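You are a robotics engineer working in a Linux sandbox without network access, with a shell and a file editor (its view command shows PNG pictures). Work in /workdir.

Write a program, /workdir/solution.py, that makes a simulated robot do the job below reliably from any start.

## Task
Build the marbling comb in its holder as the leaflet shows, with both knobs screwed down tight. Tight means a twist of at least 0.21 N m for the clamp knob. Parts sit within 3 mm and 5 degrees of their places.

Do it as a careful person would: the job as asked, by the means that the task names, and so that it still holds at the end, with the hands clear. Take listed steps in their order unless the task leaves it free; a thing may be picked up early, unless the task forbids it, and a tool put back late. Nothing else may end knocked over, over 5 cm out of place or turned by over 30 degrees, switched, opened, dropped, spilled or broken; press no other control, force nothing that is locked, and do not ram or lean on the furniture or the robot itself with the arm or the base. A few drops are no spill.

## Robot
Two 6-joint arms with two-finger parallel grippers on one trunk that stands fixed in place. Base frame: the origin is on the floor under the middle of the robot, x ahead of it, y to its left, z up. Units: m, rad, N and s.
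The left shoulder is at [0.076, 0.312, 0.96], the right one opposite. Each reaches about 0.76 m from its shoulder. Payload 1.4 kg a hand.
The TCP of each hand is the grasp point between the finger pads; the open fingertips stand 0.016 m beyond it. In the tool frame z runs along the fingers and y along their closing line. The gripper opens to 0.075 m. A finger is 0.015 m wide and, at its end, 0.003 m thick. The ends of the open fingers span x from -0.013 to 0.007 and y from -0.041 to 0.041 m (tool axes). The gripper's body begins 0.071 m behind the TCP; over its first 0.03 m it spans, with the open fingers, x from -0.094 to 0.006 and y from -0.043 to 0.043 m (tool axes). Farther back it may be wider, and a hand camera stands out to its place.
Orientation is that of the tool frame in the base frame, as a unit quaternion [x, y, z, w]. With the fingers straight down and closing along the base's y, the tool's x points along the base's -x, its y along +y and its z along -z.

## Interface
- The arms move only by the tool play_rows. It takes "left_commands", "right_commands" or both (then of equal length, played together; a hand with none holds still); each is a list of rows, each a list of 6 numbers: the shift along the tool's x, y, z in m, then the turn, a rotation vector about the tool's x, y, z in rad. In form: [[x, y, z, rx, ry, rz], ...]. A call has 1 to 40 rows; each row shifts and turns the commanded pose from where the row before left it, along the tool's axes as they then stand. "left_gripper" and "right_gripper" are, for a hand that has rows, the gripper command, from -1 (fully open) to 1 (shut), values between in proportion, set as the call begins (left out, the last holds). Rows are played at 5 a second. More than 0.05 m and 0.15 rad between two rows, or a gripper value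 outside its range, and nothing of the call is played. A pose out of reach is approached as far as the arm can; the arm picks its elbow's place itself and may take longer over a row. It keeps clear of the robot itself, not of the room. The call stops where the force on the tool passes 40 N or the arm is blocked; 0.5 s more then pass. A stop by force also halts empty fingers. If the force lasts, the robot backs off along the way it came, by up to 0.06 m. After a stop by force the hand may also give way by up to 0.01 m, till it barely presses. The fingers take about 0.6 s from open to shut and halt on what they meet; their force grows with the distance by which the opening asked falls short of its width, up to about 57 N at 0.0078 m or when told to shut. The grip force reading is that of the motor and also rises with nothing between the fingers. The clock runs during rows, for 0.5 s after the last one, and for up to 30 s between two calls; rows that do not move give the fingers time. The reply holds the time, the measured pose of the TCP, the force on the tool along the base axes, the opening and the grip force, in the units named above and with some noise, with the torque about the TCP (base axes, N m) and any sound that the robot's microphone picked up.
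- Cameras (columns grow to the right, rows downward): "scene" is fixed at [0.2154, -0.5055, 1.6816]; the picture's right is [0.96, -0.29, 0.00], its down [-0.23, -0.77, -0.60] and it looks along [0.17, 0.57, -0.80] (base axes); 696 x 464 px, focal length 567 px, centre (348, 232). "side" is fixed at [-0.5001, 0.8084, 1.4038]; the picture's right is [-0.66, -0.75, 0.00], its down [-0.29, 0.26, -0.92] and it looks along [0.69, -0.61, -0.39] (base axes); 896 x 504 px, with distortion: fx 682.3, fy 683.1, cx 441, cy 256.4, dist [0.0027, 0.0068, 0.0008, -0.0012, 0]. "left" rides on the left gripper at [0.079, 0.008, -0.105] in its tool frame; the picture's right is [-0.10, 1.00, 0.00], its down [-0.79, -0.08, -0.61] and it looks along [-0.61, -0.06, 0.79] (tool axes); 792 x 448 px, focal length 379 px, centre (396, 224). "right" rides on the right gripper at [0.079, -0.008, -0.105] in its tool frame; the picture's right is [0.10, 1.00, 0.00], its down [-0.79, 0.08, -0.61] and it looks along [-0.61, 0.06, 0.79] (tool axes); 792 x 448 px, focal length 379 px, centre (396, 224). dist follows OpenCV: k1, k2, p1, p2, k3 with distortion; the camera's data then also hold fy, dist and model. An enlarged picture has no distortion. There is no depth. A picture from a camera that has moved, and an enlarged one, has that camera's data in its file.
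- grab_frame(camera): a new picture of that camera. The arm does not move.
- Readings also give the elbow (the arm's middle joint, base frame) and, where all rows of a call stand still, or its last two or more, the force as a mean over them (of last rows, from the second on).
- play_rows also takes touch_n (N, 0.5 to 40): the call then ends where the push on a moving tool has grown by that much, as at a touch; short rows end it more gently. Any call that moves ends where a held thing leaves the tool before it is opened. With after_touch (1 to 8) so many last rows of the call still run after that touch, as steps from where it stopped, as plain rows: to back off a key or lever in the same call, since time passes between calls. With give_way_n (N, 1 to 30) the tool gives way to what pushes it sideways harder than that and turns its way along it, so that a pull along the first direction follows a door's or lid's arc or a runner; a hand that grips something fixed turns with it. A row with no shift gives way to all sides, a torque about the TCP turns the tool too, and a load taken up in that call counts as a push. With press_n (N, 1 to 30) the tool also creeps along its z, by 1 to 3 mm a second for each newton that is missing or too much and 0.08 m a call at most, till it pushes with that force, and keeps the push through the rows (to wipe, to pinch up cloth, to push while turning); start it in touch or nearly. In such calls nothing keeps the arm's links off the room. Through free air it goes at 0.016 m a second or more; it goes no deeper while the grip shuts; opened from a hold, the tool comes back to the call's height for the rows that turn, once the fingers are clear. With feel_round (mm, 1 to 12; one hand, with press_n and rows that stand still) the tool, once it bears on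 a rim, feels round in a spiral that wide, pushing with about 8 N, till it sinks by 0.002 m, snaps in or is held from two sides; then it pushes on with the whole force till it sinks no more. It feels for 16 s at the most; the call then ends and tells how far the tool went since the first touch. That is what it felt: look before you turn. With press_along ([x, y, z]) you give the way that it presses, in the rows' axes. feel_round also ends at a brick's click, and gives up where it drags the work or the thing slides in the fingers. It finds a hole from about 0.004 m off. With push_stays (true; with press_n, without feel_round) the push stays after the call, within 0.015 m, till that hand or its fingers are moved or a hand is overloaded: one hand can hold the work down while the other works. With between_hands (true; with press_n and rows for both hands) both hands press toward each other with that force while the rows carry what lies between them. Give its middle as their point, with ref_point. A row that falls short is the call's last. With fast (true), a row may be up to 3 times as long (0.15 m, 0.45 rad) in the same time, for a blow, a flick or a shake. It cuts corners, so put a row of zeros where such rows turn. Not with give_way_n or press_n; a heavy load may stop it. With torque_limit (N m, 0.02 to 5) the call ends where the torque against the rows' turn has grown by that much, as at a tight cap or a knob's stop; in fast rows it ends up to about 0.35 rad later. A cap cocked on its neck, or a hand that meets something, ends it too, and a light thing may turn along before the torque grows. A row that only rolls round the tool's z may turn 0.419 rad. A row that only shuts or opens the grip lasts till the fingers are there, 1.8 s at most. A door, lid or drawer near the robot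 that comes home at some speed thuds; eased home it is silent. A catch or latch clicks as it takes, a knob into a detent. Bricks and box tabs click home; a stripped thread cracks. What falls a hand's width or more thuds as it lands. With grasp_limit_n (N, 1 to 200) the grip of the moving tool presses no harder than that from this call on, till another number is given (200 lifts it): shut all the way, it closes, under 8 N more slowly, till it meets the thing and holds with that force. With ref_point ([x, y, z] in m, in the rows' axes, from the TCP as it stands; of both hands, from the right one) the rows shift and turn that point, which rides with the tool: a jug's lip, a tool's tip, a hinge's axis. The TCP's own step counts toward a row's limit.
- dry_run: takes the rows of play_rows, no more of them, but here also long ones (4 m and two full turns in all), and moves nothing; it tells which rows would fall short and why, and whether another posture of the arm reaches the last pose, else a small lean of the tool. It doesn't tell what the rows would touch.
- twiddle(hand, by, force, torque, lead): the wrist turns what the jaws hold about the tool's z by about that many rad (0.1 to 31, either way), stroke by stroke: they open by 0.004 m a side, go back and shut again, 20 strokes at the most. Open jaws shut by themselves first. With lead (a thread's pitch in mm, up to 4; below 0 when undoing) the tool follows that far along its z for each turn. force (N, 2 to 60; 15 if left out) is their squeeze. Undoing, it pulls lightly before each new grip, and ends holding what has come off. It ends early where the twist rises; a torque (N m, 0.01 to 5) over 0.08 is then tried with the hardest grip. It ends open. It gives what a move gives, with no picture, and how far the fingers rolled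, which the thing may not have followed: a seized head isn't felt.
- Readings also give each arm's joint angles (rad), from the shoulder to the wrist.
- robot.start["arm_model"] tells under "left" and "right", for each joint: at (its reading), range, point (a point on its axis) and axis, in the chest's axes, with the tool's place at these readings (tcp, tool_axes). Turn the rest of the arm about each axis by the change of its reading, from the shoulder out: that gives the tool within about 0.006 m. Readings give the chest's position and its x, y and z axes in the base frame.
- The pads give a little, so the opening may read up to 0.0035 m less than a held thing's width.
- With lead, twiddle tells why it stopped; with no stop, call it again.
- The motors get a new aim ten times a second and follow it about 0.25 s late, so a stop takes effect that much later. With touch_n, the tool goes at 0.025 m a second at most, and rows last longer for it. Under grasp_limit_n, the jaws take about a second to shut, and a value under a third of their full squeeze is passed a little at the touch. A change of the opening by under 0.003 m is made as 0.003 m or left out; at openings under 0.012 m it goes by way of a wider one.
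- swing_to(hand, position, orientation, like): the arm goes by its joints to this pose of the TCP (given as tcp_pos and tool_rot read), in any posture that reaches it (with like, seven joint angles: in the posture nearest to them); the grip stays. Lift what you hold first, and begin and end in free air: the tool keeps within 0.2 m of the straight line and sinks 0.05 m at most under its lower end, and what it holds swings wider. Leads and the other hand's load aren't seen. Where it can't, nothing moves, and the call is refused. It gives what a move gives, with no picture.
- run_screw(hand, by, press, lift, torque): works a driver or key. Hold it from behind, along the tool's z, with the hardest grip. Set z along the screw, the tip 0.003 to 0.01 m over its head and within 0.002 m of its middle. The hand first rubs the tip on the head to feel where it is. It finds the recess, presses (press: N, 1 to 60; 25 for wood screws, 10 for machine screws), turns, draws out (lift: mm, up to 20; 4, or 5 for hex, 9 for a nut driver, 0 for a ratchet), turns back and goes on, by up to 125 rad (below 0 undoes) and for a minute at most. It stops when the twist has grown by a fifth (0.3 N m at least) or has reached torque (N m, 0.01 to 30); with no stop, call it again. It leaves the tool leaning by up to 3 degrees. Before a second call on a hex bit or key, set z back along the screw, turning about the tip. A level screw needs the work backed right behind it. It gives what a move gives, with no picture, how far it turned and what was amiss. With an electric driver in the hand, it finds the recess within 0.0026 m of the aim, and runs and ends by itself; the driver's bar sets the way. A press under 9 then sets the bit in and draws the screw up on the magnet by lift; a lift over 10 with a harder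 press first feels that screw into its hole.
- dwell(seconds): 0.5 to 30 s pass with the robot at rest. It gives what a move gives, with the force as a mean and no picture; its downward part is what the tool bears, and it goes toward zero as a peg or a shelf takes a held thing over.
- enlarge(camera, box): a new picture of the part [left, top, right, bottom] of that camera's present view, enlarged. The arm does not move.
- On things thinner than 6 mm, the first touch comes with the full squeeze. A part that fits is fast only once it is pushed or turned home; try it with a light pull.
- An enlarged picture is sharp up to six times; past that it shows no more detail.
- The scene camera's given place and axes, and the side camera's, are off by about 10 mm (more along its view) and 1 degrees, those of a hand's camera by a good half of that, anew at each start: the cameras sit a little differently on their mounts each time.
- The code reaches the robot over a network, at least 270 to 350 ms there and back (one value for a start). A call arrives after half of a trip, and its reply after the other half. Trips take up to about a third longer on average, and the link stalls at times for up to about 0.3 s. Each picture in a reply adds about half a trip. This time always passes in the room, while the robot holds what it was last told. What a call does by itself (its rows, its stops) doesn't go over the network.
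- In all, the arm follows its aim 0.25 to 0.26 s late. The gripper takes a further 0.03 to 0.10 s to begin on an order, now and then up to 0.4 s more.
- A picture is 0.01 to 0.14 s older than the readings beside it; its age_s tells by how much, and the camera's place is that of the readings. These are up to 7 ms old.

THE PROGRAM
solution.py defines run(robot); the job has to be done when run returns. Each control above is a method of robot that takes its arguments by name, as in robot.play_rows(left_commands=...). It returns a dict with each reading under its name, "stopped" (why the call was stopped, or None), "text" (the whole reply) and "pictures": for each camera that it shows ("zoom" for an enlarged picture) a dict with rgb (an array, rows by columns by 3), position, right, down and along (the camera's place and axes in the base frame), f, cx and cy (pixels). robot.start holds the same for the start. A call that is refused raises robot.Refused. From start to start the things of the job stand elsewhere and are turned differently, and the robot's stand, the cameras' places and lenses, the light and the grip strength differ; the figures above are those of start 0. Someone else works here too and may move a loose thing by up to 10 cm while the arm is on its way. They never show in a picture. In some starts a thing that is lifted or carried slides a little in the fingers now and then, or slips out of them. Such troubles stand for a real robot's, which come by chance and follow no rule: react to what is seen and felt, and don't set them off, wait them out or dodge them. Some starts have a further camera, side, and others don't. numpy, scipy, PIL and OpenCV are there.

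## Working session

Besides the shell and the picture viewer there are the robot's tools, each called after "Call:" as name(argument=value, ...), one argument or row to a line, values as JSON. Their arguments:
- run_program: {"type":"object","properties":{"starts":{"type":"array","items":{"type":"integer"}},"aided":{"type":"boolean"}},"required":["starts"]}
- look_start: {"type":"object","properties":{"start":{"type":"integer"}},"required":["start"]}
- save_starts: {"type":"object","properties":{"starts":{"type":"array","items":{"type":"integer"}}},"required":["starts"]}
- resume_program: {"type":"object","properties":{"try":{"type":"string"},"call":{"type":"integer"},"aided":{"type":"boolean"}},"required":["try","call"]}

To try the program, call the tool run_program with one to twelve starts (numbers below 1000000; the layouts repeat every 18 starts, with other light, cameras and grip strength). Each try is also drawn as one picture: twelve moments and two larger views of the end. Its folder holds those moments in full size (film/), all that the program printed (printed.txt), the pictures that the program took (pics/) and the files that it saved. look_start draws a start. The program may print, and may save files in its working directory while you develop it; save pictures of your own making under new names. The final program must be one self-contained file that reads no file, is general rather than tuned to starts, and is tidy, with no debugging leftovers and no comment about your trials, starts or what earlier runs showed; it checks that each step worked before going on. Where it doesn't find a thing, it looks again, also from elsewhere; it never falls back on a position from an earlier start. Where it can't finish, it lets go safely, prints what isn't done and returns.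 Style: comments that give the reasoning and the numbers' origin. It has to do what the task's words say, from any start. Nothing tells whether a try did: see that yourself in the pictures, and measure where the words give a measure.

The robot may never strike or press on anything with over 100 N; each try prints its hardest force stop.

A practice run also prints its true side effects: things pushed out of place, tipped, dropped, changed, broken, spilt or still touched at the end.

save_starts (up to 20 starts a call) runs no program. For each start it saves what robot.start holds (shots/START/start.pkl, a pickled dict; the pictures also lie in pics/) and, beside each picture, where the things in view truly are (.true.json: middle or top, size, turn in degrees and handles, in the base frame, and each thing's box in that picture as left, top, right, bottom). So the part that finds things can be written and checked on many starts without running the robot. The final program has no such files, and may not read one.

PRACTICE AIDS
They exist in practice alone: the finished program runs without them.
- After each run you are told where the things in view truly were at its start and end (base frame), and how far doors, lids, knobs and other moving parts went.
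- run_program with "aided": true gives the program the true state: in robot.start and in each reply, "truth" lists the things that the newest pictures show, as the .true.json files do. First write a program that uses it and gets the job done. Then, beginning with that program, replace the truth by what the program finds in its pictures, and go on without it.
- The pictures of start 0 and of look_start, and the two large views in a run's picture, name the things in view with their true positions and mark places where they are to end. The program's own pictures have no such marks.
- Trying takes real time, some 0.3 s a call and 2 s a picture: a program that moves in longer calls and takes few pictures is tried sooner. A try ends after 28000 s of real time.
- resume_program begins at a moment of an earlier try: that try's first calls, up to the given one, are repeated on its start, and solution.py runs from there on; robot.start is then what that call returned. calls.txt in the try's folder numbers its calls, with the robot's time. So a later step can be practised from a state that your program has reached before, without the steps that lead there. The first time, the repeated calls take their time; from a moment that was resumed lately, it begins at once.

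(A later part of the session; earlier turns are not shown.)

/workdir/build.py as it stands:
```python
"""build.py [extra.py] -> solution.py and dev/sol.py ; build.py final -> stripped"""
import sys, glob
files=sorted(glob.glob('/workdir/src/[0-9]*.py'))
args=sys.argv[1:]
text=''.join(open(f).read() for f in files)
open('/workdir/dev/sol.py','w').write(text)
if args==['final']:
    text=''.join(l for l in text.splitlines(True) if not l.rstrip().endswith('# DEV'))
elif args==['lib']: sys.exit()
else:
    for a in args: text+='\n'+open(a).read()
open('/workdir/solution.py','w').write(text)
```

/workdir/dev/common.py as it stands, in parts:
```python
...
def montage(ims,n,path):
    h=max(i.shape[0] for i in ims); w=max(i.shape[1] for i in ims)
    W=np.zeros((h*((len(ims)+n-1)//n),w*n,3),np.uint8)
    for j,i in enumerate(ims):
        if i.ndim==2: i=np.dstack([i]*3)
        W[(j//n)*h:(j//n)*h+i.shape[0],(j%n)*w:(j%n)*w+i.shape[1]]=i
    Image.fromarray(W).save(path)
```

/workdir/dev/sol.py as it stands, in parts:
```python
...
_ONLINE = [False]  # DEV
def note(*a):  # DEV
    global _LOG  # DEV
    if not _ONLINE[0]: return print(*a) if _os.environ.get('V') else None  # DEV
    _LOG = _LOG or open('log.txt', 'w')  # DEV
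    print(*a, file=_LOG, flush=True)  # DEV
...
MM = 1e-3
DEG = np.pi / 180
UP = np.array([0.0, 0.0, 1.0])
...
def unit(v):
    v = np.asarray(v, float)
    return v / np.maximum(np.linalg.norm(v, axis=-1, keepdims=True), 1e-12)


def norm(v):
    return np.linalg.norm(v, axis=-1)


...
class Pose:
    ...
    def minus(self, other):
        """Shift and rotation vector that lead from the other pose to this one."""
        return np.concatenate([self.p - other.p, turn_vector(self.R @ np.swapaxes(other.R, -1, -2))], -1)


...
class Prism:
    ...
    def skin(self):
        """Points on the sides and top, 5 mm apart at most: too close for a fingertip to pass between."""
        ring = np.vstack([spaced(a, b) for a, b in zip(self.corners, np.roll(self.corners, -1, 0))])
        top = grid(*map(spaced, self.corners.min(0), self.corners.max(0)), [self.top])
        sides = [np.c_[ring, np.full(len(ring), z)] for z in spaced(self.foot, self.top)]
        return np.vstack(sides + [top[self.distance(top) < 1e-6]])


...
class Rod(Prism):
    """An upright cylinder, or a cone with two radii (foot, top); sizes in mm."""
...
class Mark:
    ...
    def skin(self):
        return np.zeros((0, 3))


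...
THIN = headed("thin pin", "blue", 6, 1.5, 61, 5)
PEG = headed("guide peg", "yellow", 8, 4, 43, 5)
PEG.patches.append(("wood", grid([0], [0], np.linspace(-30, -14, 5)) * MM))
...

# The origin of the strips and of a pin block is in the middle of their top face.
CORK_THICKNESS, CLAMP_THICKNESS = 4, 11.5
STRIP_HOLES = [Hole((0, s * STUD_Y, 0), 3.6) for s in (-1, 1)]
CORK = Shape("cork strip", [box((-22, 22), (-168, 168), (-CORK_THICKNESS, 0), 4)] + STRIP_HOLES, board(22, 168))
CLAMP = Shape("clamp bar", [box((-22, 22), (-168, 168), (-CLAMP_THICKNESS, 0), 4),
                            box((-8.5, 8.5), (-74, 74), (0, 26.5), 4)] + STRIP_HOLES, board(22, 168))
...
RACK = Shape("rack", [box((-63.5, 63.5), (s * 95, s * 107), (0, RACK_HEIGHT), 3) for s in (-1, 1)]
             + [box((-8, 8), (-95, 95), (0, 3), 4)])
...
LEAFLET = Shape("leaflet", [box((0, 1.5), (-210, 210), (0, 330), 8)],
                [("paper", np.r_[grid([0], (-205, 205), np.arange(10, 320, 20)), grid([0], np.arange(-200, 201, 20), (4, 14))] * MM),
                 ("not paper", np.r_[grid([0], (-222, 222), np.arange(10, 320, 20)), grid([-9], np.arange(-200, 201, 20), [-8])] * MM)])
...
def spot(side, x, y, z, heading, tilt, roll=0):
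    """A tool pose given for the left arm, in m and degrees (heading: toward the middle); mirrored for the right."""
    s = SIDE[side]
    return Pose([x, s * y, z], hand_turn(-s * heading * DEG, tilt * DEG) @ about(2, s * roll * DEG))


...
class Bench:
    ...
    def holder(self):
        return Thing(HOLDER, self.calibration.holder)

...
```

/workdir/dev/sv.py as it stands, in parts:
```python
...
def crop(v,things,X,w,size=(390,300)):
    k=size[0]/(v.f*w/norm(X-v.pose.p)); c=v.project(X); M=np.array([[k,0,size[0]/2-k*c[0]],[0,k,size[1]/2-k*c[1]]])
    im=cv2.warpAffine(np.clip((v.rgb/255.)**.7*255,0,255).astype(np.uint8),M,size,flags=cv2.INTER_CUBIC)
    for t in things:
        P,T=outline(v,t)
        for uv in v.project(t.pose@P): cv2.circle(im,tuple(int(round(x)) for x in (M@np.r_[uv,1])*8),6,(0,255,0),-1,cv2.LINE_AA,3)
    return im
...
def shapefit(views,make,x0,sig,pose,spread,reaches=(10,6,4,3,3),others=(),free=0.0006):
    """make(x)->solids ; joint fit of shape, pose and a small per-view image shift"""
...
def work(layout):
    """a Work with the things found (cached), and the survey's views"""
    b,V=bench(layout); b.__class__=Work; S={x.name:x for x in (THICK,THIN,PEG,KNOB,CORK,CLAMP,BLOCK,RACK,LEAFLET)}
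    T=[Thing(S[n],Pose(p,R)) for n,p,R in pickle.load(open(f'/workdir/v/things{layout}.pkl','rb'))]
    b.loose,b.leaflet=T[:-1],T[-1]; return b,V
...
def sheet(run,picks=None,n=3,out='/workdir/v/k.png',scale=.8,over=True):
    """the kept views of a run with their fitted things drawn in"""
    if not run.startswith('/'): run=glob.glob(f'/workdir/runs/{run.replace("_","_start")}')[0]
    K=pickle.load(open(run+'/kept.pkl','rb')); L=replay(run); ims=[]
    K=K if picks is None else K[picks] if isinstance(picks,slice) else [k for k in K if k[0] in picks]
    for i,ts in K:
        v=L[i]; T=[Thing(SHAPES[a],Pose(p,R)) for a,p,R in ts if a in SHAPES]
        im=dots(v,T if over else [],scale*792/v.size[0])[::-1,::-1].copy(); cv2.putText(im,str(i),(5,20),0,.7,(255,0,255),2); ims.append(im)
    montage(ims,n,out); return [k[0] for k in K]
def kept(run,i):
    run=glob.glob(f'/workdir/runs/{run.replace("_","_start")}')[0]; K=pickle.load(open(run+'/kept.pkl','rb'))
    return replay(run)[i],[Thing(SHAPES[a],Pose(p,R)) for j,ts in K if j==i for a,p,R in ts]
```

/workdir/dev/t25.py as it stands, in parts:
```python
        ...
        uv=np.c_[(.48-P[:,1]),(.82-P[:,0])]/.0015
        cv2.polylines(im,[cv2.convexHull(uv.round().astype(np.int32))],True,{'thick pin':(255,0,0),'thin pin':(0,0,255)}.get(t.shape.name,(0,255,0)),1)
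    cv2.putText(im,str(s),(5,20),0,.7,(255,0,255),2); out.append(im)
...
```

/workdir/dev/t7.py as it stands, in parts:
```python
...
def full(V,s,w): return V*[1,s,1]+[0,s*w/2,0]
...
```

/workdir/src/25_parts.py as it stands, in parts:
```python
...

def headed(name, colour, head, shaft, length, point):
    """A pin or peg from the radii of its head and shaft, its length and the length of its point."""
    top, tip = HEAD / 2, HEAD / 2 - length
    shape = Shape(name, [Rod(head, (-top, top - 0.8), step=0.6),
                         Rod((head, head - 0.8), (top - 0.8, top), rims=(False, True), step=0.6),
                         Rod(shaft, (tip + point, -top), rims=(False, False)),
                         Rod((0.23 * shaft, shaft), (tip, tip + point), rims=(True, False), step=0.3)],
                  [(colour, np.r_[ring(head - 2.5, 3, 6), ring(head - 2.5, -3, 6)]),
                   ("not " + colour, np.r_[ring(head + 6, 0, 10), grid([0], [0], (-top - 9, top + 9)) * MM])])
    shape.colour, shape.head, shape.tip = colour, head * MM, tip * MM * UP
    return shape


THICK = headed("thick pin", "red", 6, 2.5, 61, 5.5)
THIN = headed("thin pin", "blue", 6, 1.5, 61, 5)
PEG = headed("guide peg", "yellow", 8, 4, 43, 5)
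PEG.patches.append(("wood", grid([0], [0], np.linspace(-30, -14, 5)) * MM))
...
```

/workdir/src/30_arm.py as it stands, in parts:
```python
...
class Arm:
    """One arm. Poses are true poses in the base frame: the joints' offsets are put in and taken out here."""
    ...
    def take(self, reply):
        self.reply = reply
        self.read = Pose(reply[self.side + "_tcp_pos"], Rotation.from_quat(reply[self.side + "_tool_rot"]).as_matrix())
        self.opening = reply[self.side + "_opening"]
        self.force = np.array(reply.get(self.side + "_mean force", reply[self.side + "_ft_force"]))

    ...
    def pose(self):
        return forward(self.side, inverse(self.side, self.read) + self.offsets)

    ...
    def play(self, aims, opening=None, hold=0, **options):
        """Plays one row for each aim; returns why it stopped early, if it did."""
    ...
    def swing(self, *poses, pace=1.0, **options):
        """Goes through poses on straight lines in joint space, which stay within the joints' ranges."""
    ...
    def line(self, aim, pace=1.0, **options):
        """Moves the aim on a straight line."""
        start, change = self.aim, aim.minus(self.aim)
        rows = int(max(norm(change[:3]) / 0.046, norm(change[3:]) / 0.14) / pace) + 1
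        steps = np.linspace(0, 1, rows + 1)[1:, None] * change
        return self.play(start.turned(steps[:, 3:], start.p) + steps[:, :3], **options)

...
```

View /workdir/start0/pics/000_scene.png

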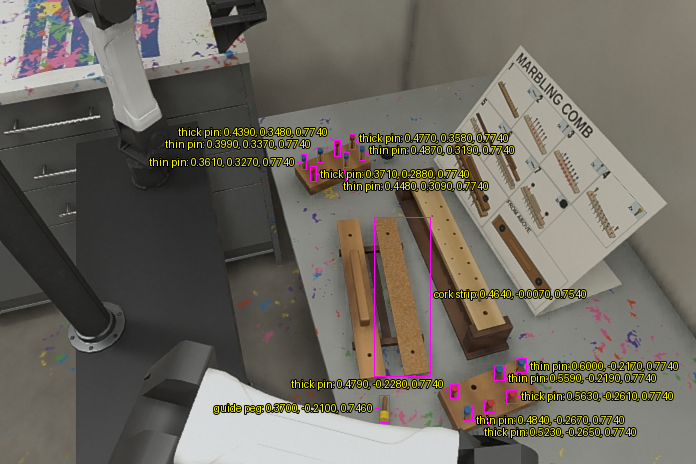

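```bash
cd /workdir/dev && cat common.py t25.py && cat > t29.py <<'EOF'
from sv import *
ims=[]
for L in range(18):
    b,V=work(L); H=b.holder.pose
    k=520; im=np.full((330,600,3),235,np.uint8)
    def px(P): P=np.atleast_2d(P); return np.c_[300-P[:,1]*k, 330-(P[:,0]-0.2)*k].round().astype(np.int32)
    for s in (1,-1):
        for r,c in ((.46,(200,200,255)),(.58,(200,255,200)),(.66,(255,200,200))): cv2.circle(im,tuple(px([.06,.3*s,0])[0].tolist()),int(r*k),c,1)
    col={'thick pin':(220,0,0),'thin pin':(0,0,220),'guide peg':(230,180,0),'knob':(0,0,0),'cork strip':(220,150,80),'clamp bar':(140,90,40),'pin block':(190,160,120),'rack':(60,60,60),'holder':(110,70,40),'leaflet':(255,255,255)}
    T=[b.leaflet,b.holder]+sorted(b.loose,key=lambda t:-len(t.shape.skin))
    for t in T:
        if t.shape is RACK: continue
        for s in (t.shape.solids if t.shape is not LEAFLET else [t.shape]):
            P=s.skin() if t.shape is not LEAFLET else s.skin
            if len(P): cv2.fillConvexPoly(im,cv2.convexHull(px(t.pose@P)),col[t.shape.name])
    cv2.putText(im,str(L),(5,25),0,.8,(255,0,255),2); cv2.rectangle(im,(0,0),(599,329),(0,0,0),1); ims.append(im)
montage(ims[:9],3,'/workdir/v/a.png'); montage(ims[9:],3,'/workdir/v/b.png')
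EOF
python t29.py
```

```text
import numpy as np, pickle, json, glob, cv2
from PIL import Image
from scipy.spatial.transform import Rotation as Rot
np.set_printoptions(precision=4, suppress=True, linewidth=170)
def load_start(s): return pickle.load(open(f'/workdir/shots/{s}/start.pkl','rb'))
def truth(s):
    T={}
    for f in glob.glob(f'/workdir/shots/{s}/pics/*.true.json'):
        for t in json.load(open(f))['things']:
            T[(t['name'],tuple(t['centre']))]=t
    return list(T.values())
def load_pic(path):
    path=path.replace('.png','')
    d=json.load(open(path+'.json'))
    for k in ('position','right','down','along'): d[k]=np.array(d[k])
    d['rgb']=np.array(Image.open(path+'.png').convert('RGB'))
    return d
def proj(p,X):
    X=np.asarray(X,float)-p['position']
    z=X@p['along']
    return np.stack([p['cx']+p['f']*(X@p['right'])/z,p['cy']+p.get('fy',p['f'])*(X@p['down'])/z],-1)
def rect(p,z,x0=0.25,x1=0.85,y0=-0.55,y1=0.55,res=0.002):
    xs=np.arange(x1,x0,-res); ys=np.arange(y1,y0,-res)
    X=np.stack(np.broadcast_arrays(xs[:,None],ys[None,:],z),-1)
    uv=proj(p,X).astype(np.float32)
    return cv2.remap(p['rgb'],uv[...,0]-0.5,uv[...,1]-0.5,cv2.INTER_LINEAR)
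def montage(ims,n,path):
    h=max(i.shape[0] for i in ims); w=max(i.shape[1] for i in ims)
    W=np.zeros((h*((len(ims)+n-1)//n),w*n,3),np.uint8)
    for j,i in enumerate(ims):
        if i.ndim==2: i=np.dstack([i]*3)
        W[(j//n)*h:(j//n)*h+i.shape[0],(j%n)*w:(j%n)*w+i.shape[1]]=i
    Image.fromarray(W).save(path)
from sv import *
import sys,time
out=[]
for s in map(int,sys.argv[1:]):
    b,V=bench(s); t0=time.time(); b.find_things(V); H=b.holder.pose
    pickle.dump([(t.shape.name,t.pose.p,t.pose.R) for t in b.loose+[b.leaflet]],open(f'/workdir/v/things{s}.pkl','wb'))
    im=top(V,b.table+.008,.28,.82,-.48,.48,.0015).copy()
    for t in b.loose+[b.leaflet,b.holder]:
        P=t.pose@t.shape.skin
        if t is b.leaflet: P=P[P[:,2]<b.table+.01]
        uv=np.c_[(.48-P[:,1]),(.82-P[:,0])]/.0015
        cv2.polylines(im,[cv2.convexHull(uv.round().astype(np.int32))],True,{'thick pin':(255,0,0),'thin pin':(0,0,255)}.get(t.shape.name,(0,255,0)),1)
    cv2.putText(im,str(s),(5,20),0,.7,(255,0,255),2); out.append(im)
    print(s,H.p[:2].round(3),' '.join(f'{t.shape.name[:2]} {(H.inv@t.pose.p/MM)[:2].round().astype(int)} r{min(norm((t.pose.p-a.base)[:2]) for a in b.arms.values()):.2f}' for t in b.loose if t.shape in (PEG,KNOB)),round(time.time()-t0))
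montage(out,3,f'/workdir/v/found{sys.argv[1]}.png')
```

View /workdir/v/a.png

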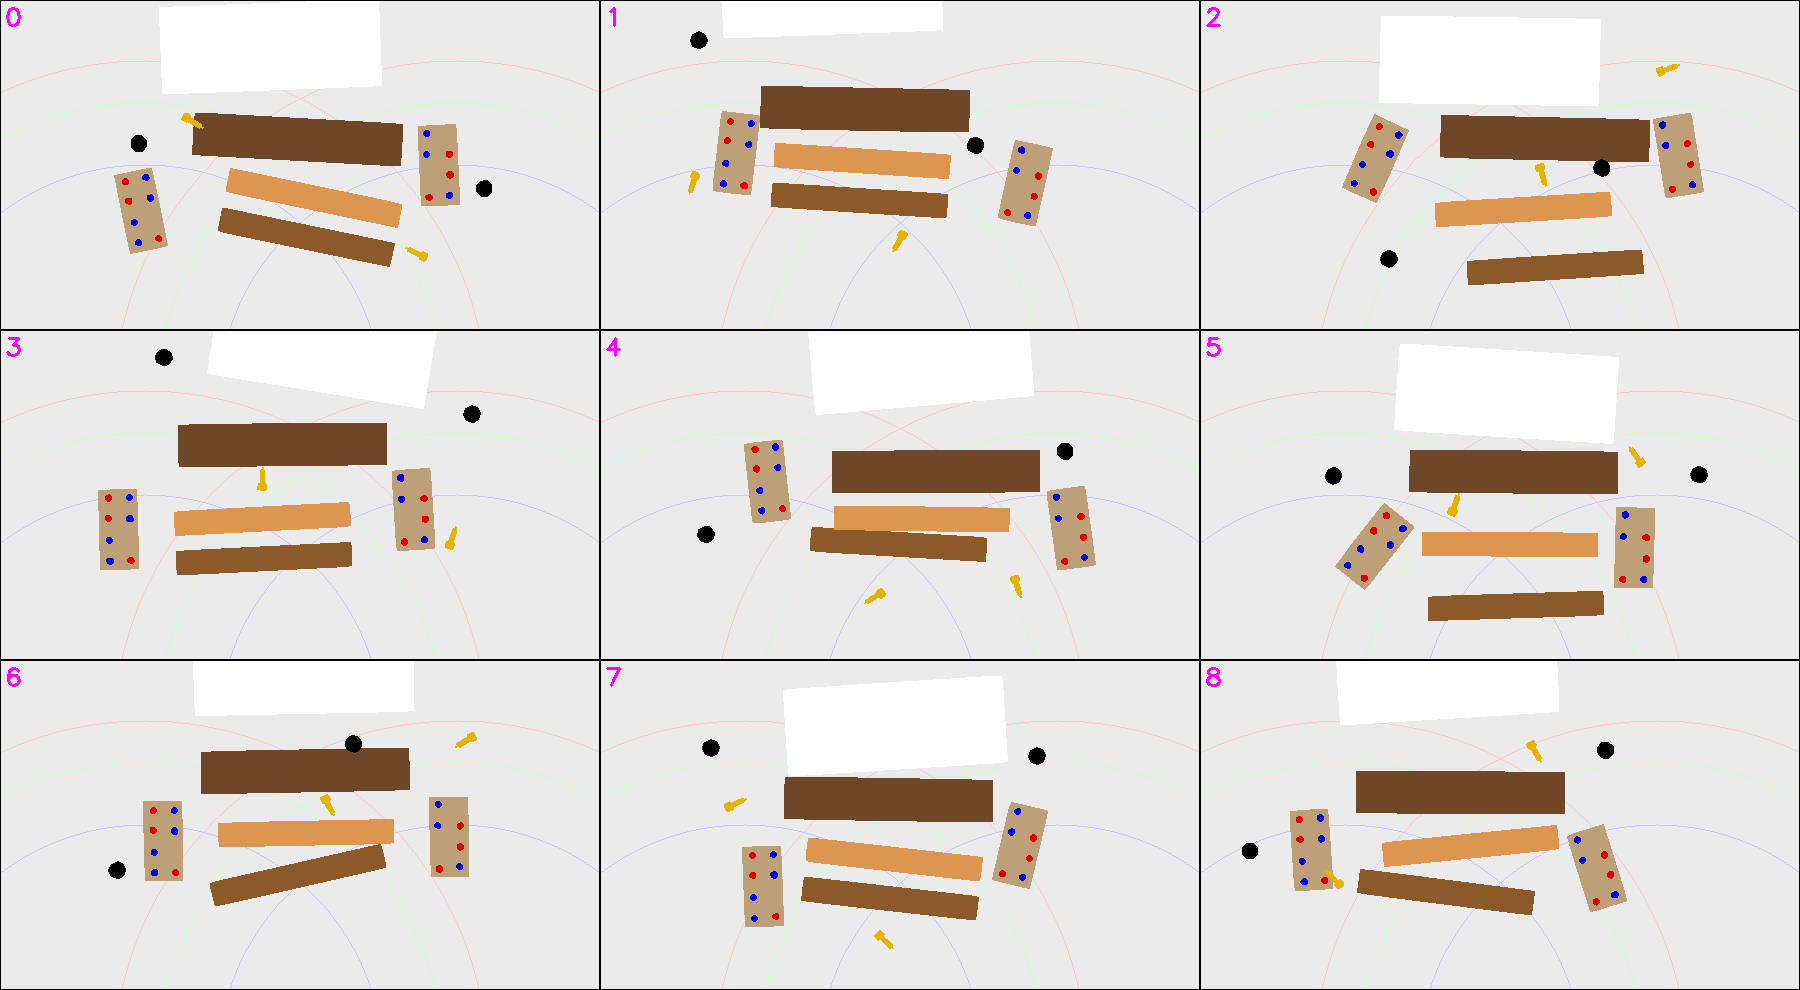

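View /workdir/v/b.png

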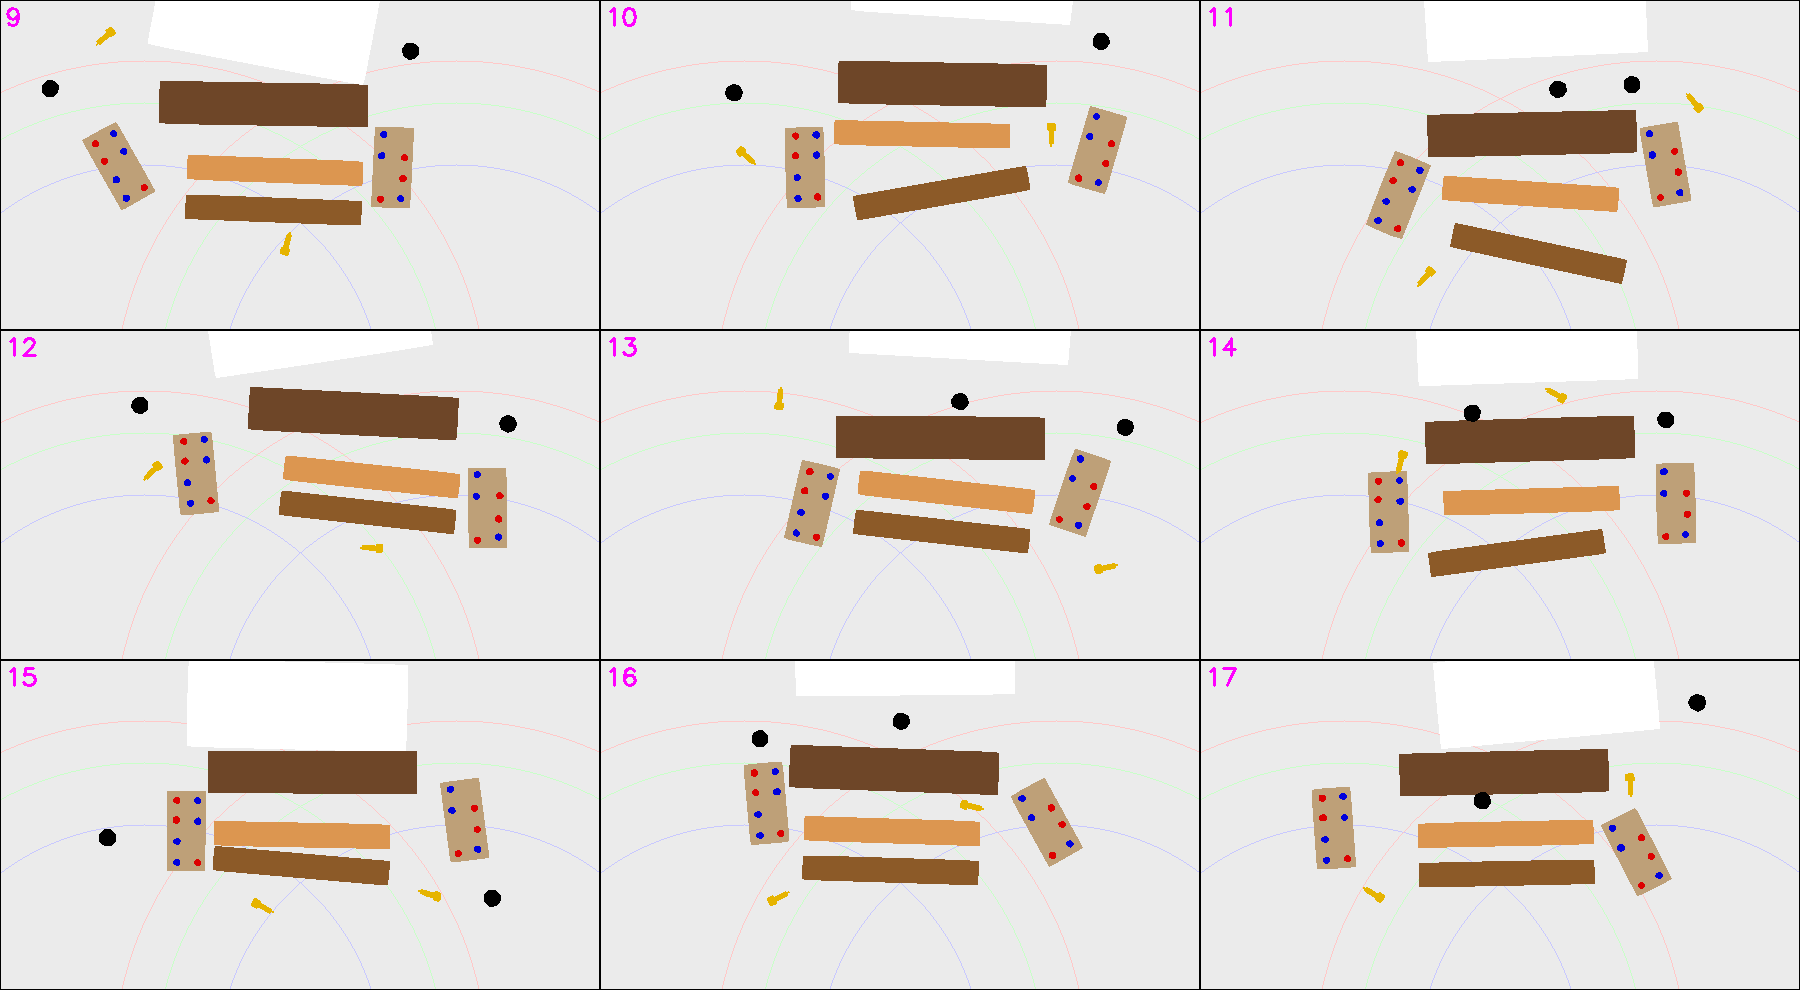

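```bash
cd /workdir && grep -n -E "PLAN|in hand|^bar|^off|^in |^view|TROUBLE" runs/015_start10/log.txt | sed -n '/thin pin/,$p' | cut -c1-110 | head -60
```

```text
436:PLAN thin pin (-12.5, 0, 0) 0.99 67.5 -36
439:view 50
452:view 51
453:in hand 0.83 161 [ 0.9 -0.1 -0. ] tip [-1.2  1.  -0.2]
454:bar 0.93 142 [-0.2 -1.8  2.5] [-0.5 -0.2  0.2]
461:view 52
462:in hand 0.88 169 [0.1 0.1 0. ] tip [-1.8  0.1 -0.3]
463:bar 0.98 168 [0.7 0.7 0.1] [-0. -0. -0.]
464:off [-1.8  0.2  2.1]
475:view 53
476:in hand 0.82 158 [-0.2 -0.4 -0. ] tip [-0.6 -0.1 -0.1]
477:bar 0.96 162 [-0.2 -0.3  0.3] [ 0. -0.  0.]
478:off [0.1 0.7 2.9]
491:view 54
492:in hand 0.9 173 [-0.2  0.8  0. ] tip [ 1.2 -0.2  0.3]
493:bar 0.97 167 [-0.7 -1.   0.6] [ 0.   0.  -0.1]
494:off [ 1.   1.  -0.2]
496:in [ 3.1 -2.1 -1.4]
499:view 55
500:in hand 0.84 162 [-0.2 -0.2 -0. ] tip [-1.9 -0.1 -0.3]
501:bar 0.96 155 [-0.7 -1.  -0.3] [-0.  -0.  -0.1]
508:view 56
509:in hand 0.83 159 [-0.  -0.1 -0. ] tip [ 0.2 -0.  -0. ]
510:bar 0.95 159 [-0.2 -0.2 -0.5] [0.1 0.  0. ]
511:off [0.2 0.4 2.9]
513:in [ 5.1 -1.9 -1.2]
516:view 57
517:in hand 0.85 163 [-0.1  0.4 -0. ] tip [-0.5 -0.1  0. ]
518:bar 0.96 163 [1.4 1.3 0.7] [-0.1 -0.1  0.1]
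523:view 58
524:in hand 0.83 161 [-0. -0. -0.] tip [0.1 0.  0. ]
525:bar 0.98 163 [-0.1  0.2  0.1] [-0.  0.  0.]
526:off [-0.3 -0.5  3.3]
528:in [ 1.4 -1.2 -1.9]
531:view 59
532:in hand 0.83 160 [-0.   0.1 -0. ] tip [ 0.2 -0.   0.1]
533:bar 0.97 170 [0.8 0.7 0.2] [-0.  -0.   0.1]
542:view 60
543:in hand 0.84 163 [-0.   0.1 -0. ] tip [-0.1 -0.  -0. ]
544:bar 0.96 167 [-0.3  0.2 -0.9] [0.  0.1 0. ]
545:off [ 0.4 -0.5  2.3]
547:in [ 3.4 -2.2 -1.1]
549:TROUBLE a thin pin does not enter its hole
```

```bash
cd /workdir && tail -12 runs/015_start0/log.txt | cut -c1-170; grep -E "^seated|^inspect" runs/015_start0/log.txt | cut -c1-120
```

```text
off [0.1 0.2 2.1]
play left 451.9 5 [0.5578 0.1077 0.8664] [ 0.8  0.1 -0.8] [-0.4 -0.3  0.3] [ 0.9 -0.4  0.6] 0.0107 
in [-0.4 -0.1 -7.2]
play left 453.9 6 [0.5583 0.1071 0.8348] [ 0.3  0.7 -0.9] [-0.1 -0.   0. ] [-1.   0.3  0. ] 0.0107 
down [  0.5  -0.8 -38.8]
play left 455.5 3 [0.5583 0.1071 0.835 ] [ 0.3  0.7 -1.1] [-0.1 -0.   0. ] [-0.39  0.24  0.14] 0.0205 
play left 457.1 3 [0.5596 0.1069 0.8552] [-0.9  0.8  0.7] [-0.1 -0.   0. ] [-0.4 -0.4 -1.4] 0.0205 
look left [-0.06 -0.65 -0.03] [ 0.22  0.04 -0.11]
view 66
seated 0.93 160 [ 0.9 -1.3  0.2 -0.2 -0.3 -0. ]
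PLAN thin pin (-12.5, -34, 0) 1.0 45.0 6
TROUBLE no clear way for the left hand
inspect thick pin 0.92 217 0.95 [-0.2 -0.6 -0.8 -0.1 -0.2 -0. ]
seated 0.94 163 [ 0.8  0.5  1.1 -0.1 -0.1  0. ]
inspect thick pin 0.9 181 0.63 [ 0.3 -0.2 -0.5  0.3 -0.4 -0. ]
seated 0.92 133 [-0.1 -0.1  0.2 -0.1 -0.5  0. ]
inspect thick pin 0.92 199 0.55 [-0.6 -1.5 -1.1 -0.1 -0.2 -0. ]
seated 0.94 131 [-0.4  0.2  0.6 -0.1 -0.3  0. ]
inspect thick pin 0.92 217 0.85 [ 1.3  0.2 -0.2  1.9  0.8  0. ]
seated 0.94 162 [ 0.6 -0.3  0.4  0.1 -0.4  0. ]
inspect thick pin 0.92 212 0.84 [ 1.1 -0.9  0.3  3.2  2.9 -0. ]
seated 0.93 158 [ 0.5 -0.2  0.7 -0.1 -0.2 -0. ]
inspect thick pin 0.91 216 0.83 [0.4 1.1 0.6 1.7 1.4 0.1]
seated 0.93 161 [ 0.7 -0.7 -0.  -0.1 -0.2  0. ]
inspect thin pin 0.93 220 0.78 [-0.8 -0.6 -0.1  1.3 -1.6 -0. ]
seated 0.95 165 [ 0.8 -0.5  0.3 -0.1 -0.2 -0. ]
inspect thin pin 0.9 213 0.82 [ 0.4 -2.2  0.8  0.2  0.3  0. ]
seated 0.91 158 [ 0.7  0.9  0.5 -0.1 -0.3  0. ]
inspect thin pin 0.95 222 0.84 [ 0.2 -1.5 -0.5  1.8 -0.6  0. ]
seated 0.92 165 [ 0.5 -0.9 -0.4 -0.1 -0.2  0. ]
inspect thin pin 0.91 215 0.92 [ 3.5 -1.9 -0.5  1.1  0.9  0. ]
seated 0.93 160 [ 0.9 -1.3  0.2 -0.2 -0.3 -0. ]
```

```bash
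cd /workdir/dev && cat > t30.py <<'EOF'
from sv import *
ims=[]
for run,i in (('015_10',53),('015_10',56),('015_10',58),('015_10',60)):
    v,T=kept(run,i); tip=T[0].pose@T[0].shape.tip
    ims.append(crop(v,[],tip+0.002*UP,0.03,(450,330))[::-1,::-1]); ims.append(crop(v,T,tip+.002*UP,0.03,(450,330))[::-1,::-1])
    e=(v.pose.p-tip); print(i,norm(e),np.arcsin(unit(e)[2])/DEG)
montage(ims,4,'/workdir/v/k.png')
EOF
python t30.py; sed -n 500,548p ../runs/015_start10/log.txt | cut -c1-140 | grep -v "^view\|^in hand\|^bar"
```

```text
53 0.13762279621679388 10.406003514418984
56 0.13711987623335603 10.20478950786565
58 0.1366714461689885 10.294946140205063
60 0.1367616314155065 9.973699134953785
settle [-1.4  2.3  0.9] [-0.1  0.  -0.2]
play left 420.2 3 [ 0.6579 -0.083   0.8775] [ 0.1 -0.7 -0.4] [ 0.1 -0.   0.2] [-2.18  1.62  0.37] 0.0108 
settle [0.3 0.1 3. ] [-0.3 -0.1 -0.1]
play left 421.7 3 [ 0.6573 -0.0834  0.8748] [ 0.4 -0.7 -0.7] [0.  0.1 0. ] [-0.52  0.15  0.71] 0.0108 
settle [-0.2  0.1  0.3] [ 0.1 -0.1  0.2]
look left [ 0.02  0.19 -0.37] [ 0.05 -0.05  0.02]
off [0.2 0.4 2.9]
play left 425.0 5 [ 0.6614 -0.0851  0.8703] [-3.6  0.6 -7.1] [ 0.5  1.2 -0. ] [-2.   1.4  1.9] 0.0108 
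in [ 5.1 -1.9 -1.2]
play left 426.7 4 [ 0.6589 -0.0826  0.8756] [-1.4 -1.   1.9] [-0.1  0.2 -0.1] [ 1.5  -1.1  -0.71] 0.0108 
look left [-0.17 -0.29 -0.23] [ 0.03  0.03 -0.08]
settle [-0.5 -0.3  0.6] [0.3 0.2 0. ]
play left 429.6 3 [ 0.6589 -0.0826  0.8757] [-1.2 -0.4  1.1] [-0.3 -0.  -0.1] [ 0.94 -0.41 -0.35] 0.0108 
settle [-0.3 -0.   1. ] [0.2 0.2 0.1]
look left [-0.17 -0.29 -0.11] [ 0.03  0.02 -0.08]
off [-0.3 -0.5  3.3]
play left 433.0 5 [ 0.6595 -0.0826  0.8703] [-1.7  0.2 -4.7] [ 0.5  0.6 -0.2] [-0.8 -0.1  2.6] 0.0108 
in [ 1.4 -1.2 -1.9]
play left 434.7 4 [ 0.6584 -0.0812  0.8744] [ 0.4 -0.9  3.9] [-0.1 -0.  -0.2] [ 0.27 -0.15 -0.93] 0.0108 
look left [-0.08  0.13 -0.04] [ 0.02 -0.02 -0.09]
settle [-1.1  0.4 -0.6] [0.2 0.1 0.1]
play left 437.6 3 [ 0.6592 -0.0816  0.8778] [ 0.6 -0.7  1. ] [-0.1  0.1 -0.3] [-1.37  0.79 -0.09] 0.0108 
settle [-0.  -0.3  2.9] [-0.  -0.1  0.2]
play left 439.1 3 [ 0.6589 -0.0819  0.8763] [ 1.  -0.1 -0.4] [-0.1  0.  -0.1] [ 0.16 -0.44  0.83] 0.0108 
settle [-0.5 -0.7  1.4] [-0.1  0.  -0.2]
play left 440.5 3 [ 0.6599 -0.0815  0.8744] [0.4 0.1 0.1] [-0.1 -0.2  0.1] [-0.82  0.41  0.28] 0.0108 
settle [ 0.4 -0.2 -0.5] [-0.   0.2 -0.2]
look left [-0.21 -0.19 -0.57] [ 0.03 -0.05 -0.09]
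off [ 0.4 -0.5  2.3]
play left 443.9 5 [ 0.6616 -0.0827  0.8704] [-1.9  1.7 -6.1] [0.6 0.8 0. ] [-0.3  0.3  2. ] 0.0108 
in [ 3.4 -2.2 -1.1]
play left 445.7 4 [ 0.6591 -0.0813  0.8761] [-0.   0.2  1.4] [-0.1 -0.2 -0.1] [ 0.72 -0.44 -0.43] 0.0108 
```

View /workdir/v/k.png

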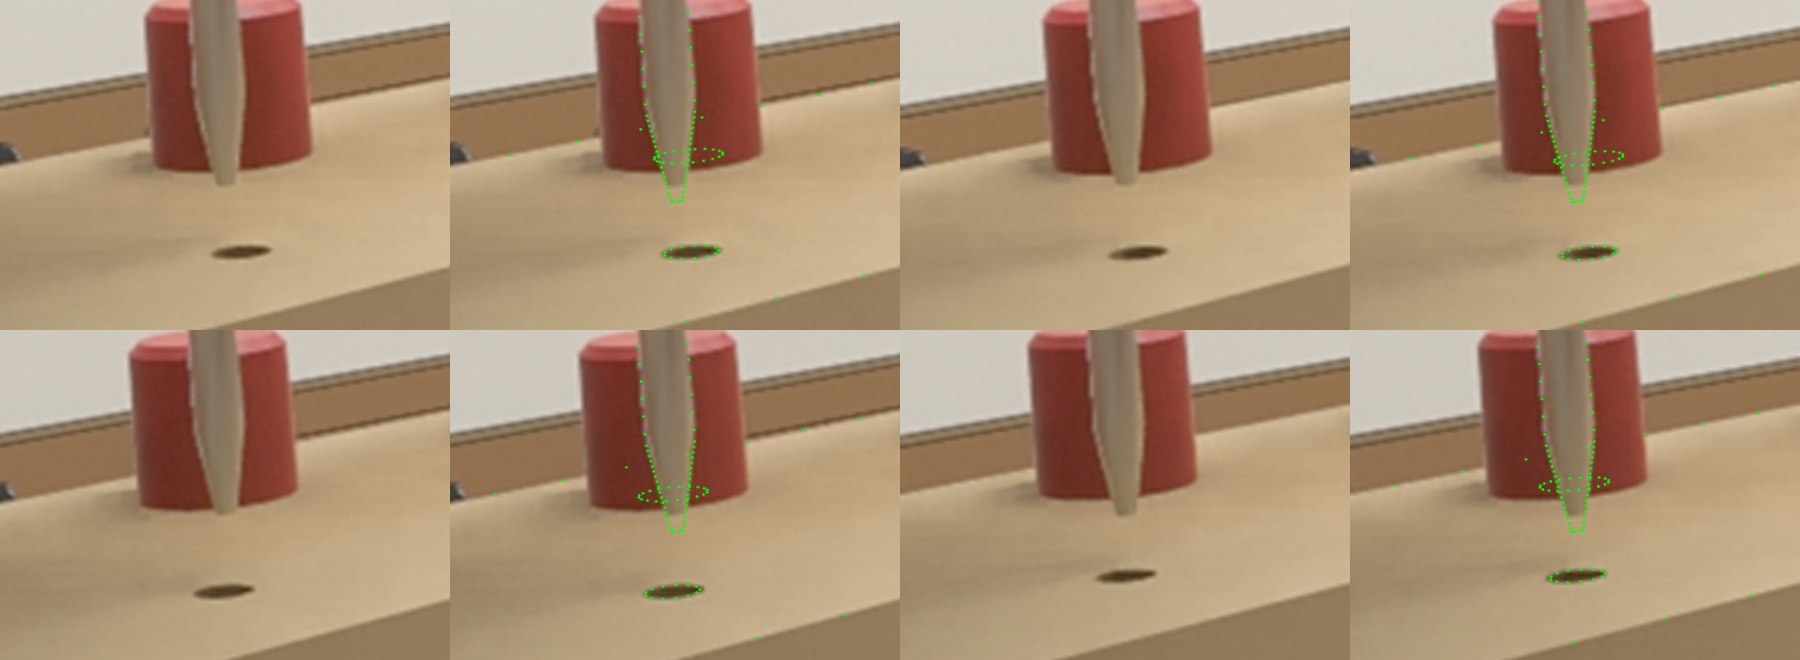

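```bash
cd /workdir/dev && cat > t31.py <<'EOF'
from sv import *
def make(shaft):
    def m(x):
        top=5.5; tip=5.5-61
        return [Rod(6,(-top,top-.8),step=.6),Rod((6,5.2),(top-.8,top),rims=(False,True),step=.6),Rod(x[2],(tip+x[0],-top),rims=(False,False)),Rod((x[1],x[2]),(tip,tip+x[0]),rims=(True,False),step=.3)]
    return m
for run in ('015_10','015_0','015_15'):
    K=pickle.load(open(glob.glob(f'/workdir/runs/{run.replace("_","_start")}')[0]+'/kept.pkl','rb'))
    for name,x0 in (('thin pin',[5,.6,1.5]),('thick pin',[5.5,.6,2.5])):
        I=[i for i,ts in K if len(ts)==2 and ts[0][0]==name][::3][:4]
        for i in I:
            v,T=kept(run,i); p=T[0].pose; p=p+unit(p.p-v.pose.p)*(.002 if name[3]=='n' else 0)
            print(run,i,name,end=' '); t,_=shapefit([v],make(0),x0,[1,.3,.1],p,[.003]*3+[.01,.01,1e-4],(5,4,3,3),free=1e-5)
            print('      range change',round((norm(t.pose.p-v.pose.p)-norm(T[0].pose.p-v.pose.p))/MM,1))
EOF
python t31.py | paste - - | cut -c1-75,125-200 | sed 's/ p \[.*range/ range/'
```

```text
015_10 51 thin pin share 0.92 x [4.33 0.72 1.49] p [ 0.6608 -0.0829  0.8735
015_10 54 thin pin share 0.9 x [4.98 0.63 1.49] p [ 0.6633 -0.0839  0.8691]
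015_10 57 thin pin share 0.91 x [4.1  0.67 1.49] p [ 0.6633 -0.0858  0.8727
015_10 60 thin pin share 0.91 x [4.03 0.64 1.49] p [ 0.6643 -0.0846  0.8712
015_10 21 thick pin share 0.88 x [5.09 0.56 2.48] p [ 0.6861 -0.0989  0.874
015_10 26 thick pin share 0.89 x [4.17 0.93 2.49] p [ 0.6857 -0.134   0.865
015_10 31 thick pin share 0.9 x [5.04 0.57 2.45] p [ 0.683  -0.1673  0.8736
015_10 36 thick pin share 0.91 x [5.16 0.65 2.43] p [ 0.6856 -0.0679  0.870
015_0 50 thin pin share 0.96 x [5.18 0.63 1.52] p [0.555  0.0043 0.8737] ro
015_0 55 thin pin share 0.93 x [5.08 0.62 1.5 ] p [0.5598 0.0393 0.8714] ro
015_0 60 thin pin share 0.98 x [5.19 0.6  1.53] p [0.5588 0.0732 0.8769] ro
015_0 65 thin pin share 0.93 x [5.04 0.6  1.51] p [0.5622 0.1061 0.8704] ro
015_0 21 thick pin share 0.95 x [5.08 0.58 2.48] p [ 0.5763 -0.0139  0.8774
015_0 26 thick pin share 0.93 x [4.84 0.61 2.45] p [ 0.5789 -0.047   0.8695
015_0 33 thick pin share 0.97 x [4.99 0.59 2.47] p [0.582  0.0194 0.8745] r
015_0 36 thick pin share 0.95 x [5.02 0.59 2.46] p [0.5814 0.0205 0.8697] r
015_15 53 thin pin share 0.94 x [4.98 0.6  1.5 ] p [ 0.607  -0.0182  0.8743
015_15 58 thin pin share 0.98 x [5.16 0.61 1.51] p [0.6098 0.0133 0.8672] r
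015_15 61 thin pin share 0.98 x [5.15 0.61 1.52] p [0.6096 0.0115 0.8699] r
015_15 66 thin pin share 0.96 x [5.12 0.62 1.51] p [0.61   0.0483 0.868 ] r
015_15 21 thick pin share 0.96 x [5.62 0.64 2.45] p [ 0.6342 -0.0409  0.870
015_15 26 thick pin share 0.95 x [5.09 0.42 2.45] p [ 0.6324 -0.0714  0.874
015_15 29 thick pin share 0.94 x [4.95 0.59 2.45] p [ 0.6319 -0.0711  0.868
015_15 34 thick pin share 0.95 x [5.02 0.62 2.45] p [ 0.6336 -0.1055  0.868
```

```bash
cd /workdir && cat dev/e3.py dev/e4.py dev/e5.py | cut -c1-190; ls runs | awk -F_ '{print $1}' | uniq -c | tr '\n' ' '
```

```text
def run(robot):
    D=np.radians
    a=Arm(robot,'right')
    R=tool_frame(D(10),D(42)); s=np.array([0.626,-0.199,0.835])
    a.go(s-0.05*R[:,2],R,hold=1); a.pic()
    a.go(s,hold=1,step=0.015); a.pic()
    a.go(s,grip=1,hold=4); a.zoom([300,90,500,250])
    a.zoom([200,170,380,380],'scene')
    for k in range(3):
        a.go(a.cp+[0,0,0.005],hold=2); log(a.r['right_mean force'])
    a.zoom([200,170,380,380],'scene'); a.pic()
    a.go(a.cp-[0,0,0.015],hold=2,step=0.005)
    for k in range(4):
        a.go(a.cp+[-0.005,0,0],hold=2); log(a.r['right_mean force'])
    a.zoom([200,170,380,380],'scene')
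    a.go(a.cp,grip=-1,hold=3)
    a.go(a.cp-0.06*R[:,2]+[0,0,0.03])
    a.zoom([200,170,380,380],'scene')
def run(robot):
    D=np.radians
    recs=[]
    cam=robot.start['pictures']['scene']
    key=round(float(cam['position'][1]),2)
    hx,hy={0.71:(0.625,-0.07),-0.51:(0.585,0.03),0.58:(0.62,0.09),-1.12:(0.58,-0.03)}[key]
    arms={h:Arm(robot,h) for h in ('right','left')}
    def szoom(X,w,camn='scene'):
        c=robot.start['pictures'][camn]; v=np.array(X)-c['position']; z=v@c['along']
        u=c['cx']+c['f']*(v@c['right'])/z; t=c['cy']+c['f']*(v@c['down'])/z; k=w*c['f']/z
        try: robot.enlarge(camera=camn,box=[u-k*.75,t-k/2,u+k*.75,t+k/2])
        except robot.Refused as e: log('ref',e)
    arms['right'].go([0.25,-0.5,1.02]); 
    for dy in (-0.14,0,0.14): szoom([hx,hy+dy,0.79],0.17)
    for h,sg in (('right',-1),('left',1)):
        a=arms[h]
        for (dx,dy,z,hd,tl) in [(-0.20,0.10,1.0,10,10),(-0.12,0.08,0.95,15,25),(-0.03,0.06,0.90,20,45),(-0.01,0.03,0.875,22,52),(-0.02,0.13,0.89,50,45),(-0.03,0.13,0.89,-25,45),(-0.08,0.28,0
            p=np.array([hx+dx,hy+sg*dy,z]); R=tool_frame(-sg*D(hd),D(tl)); q,d=ik(h,p,R)
            if q is None or d>0.505: log('skip',d); continue
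            r=a.go(p,R,hold=1); pic=a.pic()
            recs.append(dict(h=h,p=a.p,R=a.R,q=a.q,pic=pic,r={k:v for k,v in r.items() if k!='pictures'}))
            if tl==10 and hd==10:
                for g in (-1,0,1):
                    r=a.go(a.cp,grip=g,hold=3); recs.append(dict(h=h,fing=r[h+'_opening'],pic=a.zoom([270,120,530,267])))
                a.go(a.cp,grip=-1)
        a.go([0.3,sg*0.45,1.0],tool_frame(0,0))
    pickle.dump(recs,open('recs.pkl','wb'))
def run(robot):
    _ONLINE[0]=True
    arms={h:Arm(robot,h) for h in SIDE}; cal=Calibration(arms)
    def spot(side,x,y,z,heading,tilt):
        s=SIDE[side]; return Pose([x,s*y,z],hand_turn(-s*heading*DEG,tilt*DEG))
    for h,a in arms.items(): a.swing(spot(h,0.30,0.40,1.0,10,0))
    views=[]
    for h,a in arms.items():
        v=a.look(); a.white=v.white; a.find_mount([View(robot.start['pictures'][h]),View(dict(rgb=v.rgb,f=v.f,cx=396,cy=224,right=[1,0,0],down=[0,1,0],along=[0,0,1],position=[0,0,0]))]); vie
        res=[]
        for k,p in enumerate([(0.42,0.08,1.0,10,15),(0.30,0.10,0.98,10,0),(0.42,0.33,0.95,60,20),(0.50,0.24,1.02,55,12),None,(0.36,0.30,0.95,-10,5)]):
            T=spot(h,*p) if p else spot(h,cal.holder.p[0]-0.09,SIDE[h]*cal.holder.p[1]+0.10,0.94,20,32)
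            note('leeway',a.leeway(T))
            a.swing(T,opening=0,hold=1); v=a.look(); views.append(v); res.append(int(cal.sight(v)))
            if k==1:
                for j in range(2): a.play([],hold=1)
        print(h,res)
        a.swing(spot(h,0.25,0.45,1.02,0,0))
    print(cal.x[:4],np.degrees(cal.x[4:10]).round(1),np.degrees(cal.x[16:22]).round(1))
    for v in views: arms[v.side].place(v)
    _pickle.dump(dict(x=cal.x,views=[dict(side=v.side,p=v.pose.p,R=v.pose.R,covered=np.packbits(v.covered),rgb=v.rgb) for v in views]),open('survey.pkl','wb'))
      1 002       1 003       4 004       1 005       1 006       4 007       9 008       9 009       3 010       9 011      10 012       1 013       3 014       3 015 
```

```bash
cd /workdir && python - <<'EOF'
import re
p='src/25_parts.py'; s=open(p).read()
s=s.replace('''def headed(name, colour, head, shaft, length, point):
    """A pin or peg from the radii of its head and shaft, its length and the length of its point."""''','''def headed(name, colour, head, shaft, blunt, length, point=5):
    """A pin or peg from the radii of its head, shaft and very tip, its length and the length of its point."""''')
s=s.replace('Rod((0.23 * shaft, shaft)','Rod((blunt, shaft)').replace('"red", 6, 2.5, 61, 5.5)','"red", 6, 2.48, 0.6, 61)').replace('"blue", 6, 1.5, 61, 5)','"blue", 6, 1.5, 0.6, 61)').replace('"yellow", 8, 4, 43, 5)','"yellow", 8, 4, 0.9, 43)')
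open(p,'w').write(s)
EOF
cat > dev/e9.py <<'EOF'
def run(robot):
    _ONLINE[0]=True
    a=Arm(robot,'right'); rng=np.random.default_rng(1)
    for x,y,t in ((0.58,0.12,45),(0.68,0.05,65)):
        P=spot('right',x,y,0.99 if t<60 else 0.97,20,t); a.swing(P,hold=3); base=a.aim
        def err():
            a.take(robot.dwell(seconds=0.5)); e=a.read.minus(a.aim); return np.r_[e[:3]/MM,e[3:]/DEG]
        for name,amp,rows in (('updown8',8,4),('updown15',15,5),('side',0,3),('slowside',0,10)):
            E=[]
            for k in range(7):
                goal=base+np.r_[rng.uniform(-1.2,1.2,2)*MM,0]
                if amp: aims=[goal+amp*MM*UP]*2+[goal+amp*MM*UP*(1-(i+1)/rows) for i in range(rows)]
                else:
                    d=goal.p-a.aim.p; aims=[a.aim+d*(i+1)/rows for i in range(rows)]
                a.play(aims,hold=2); E.append(err())
            E=np.array(E); note('RES',t,name,'mean',E.mean(0).round(2),'sd',E.std(0).round(2))
        for rep in range(2):
            a.line(base+0.02*UP,hold=2); E=[]
            for k in range(8):
                a.play([a.aim+-0.5*MM*UP*(i+1) for i in range(6)]); e=a.read.minus(a.aim); E.append(e[:3]/MM)
            note('RES descent',np.array(E).T.round(1).tolist())
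EOF
python build.py dev/e9.py
```

```text
(no output)
```

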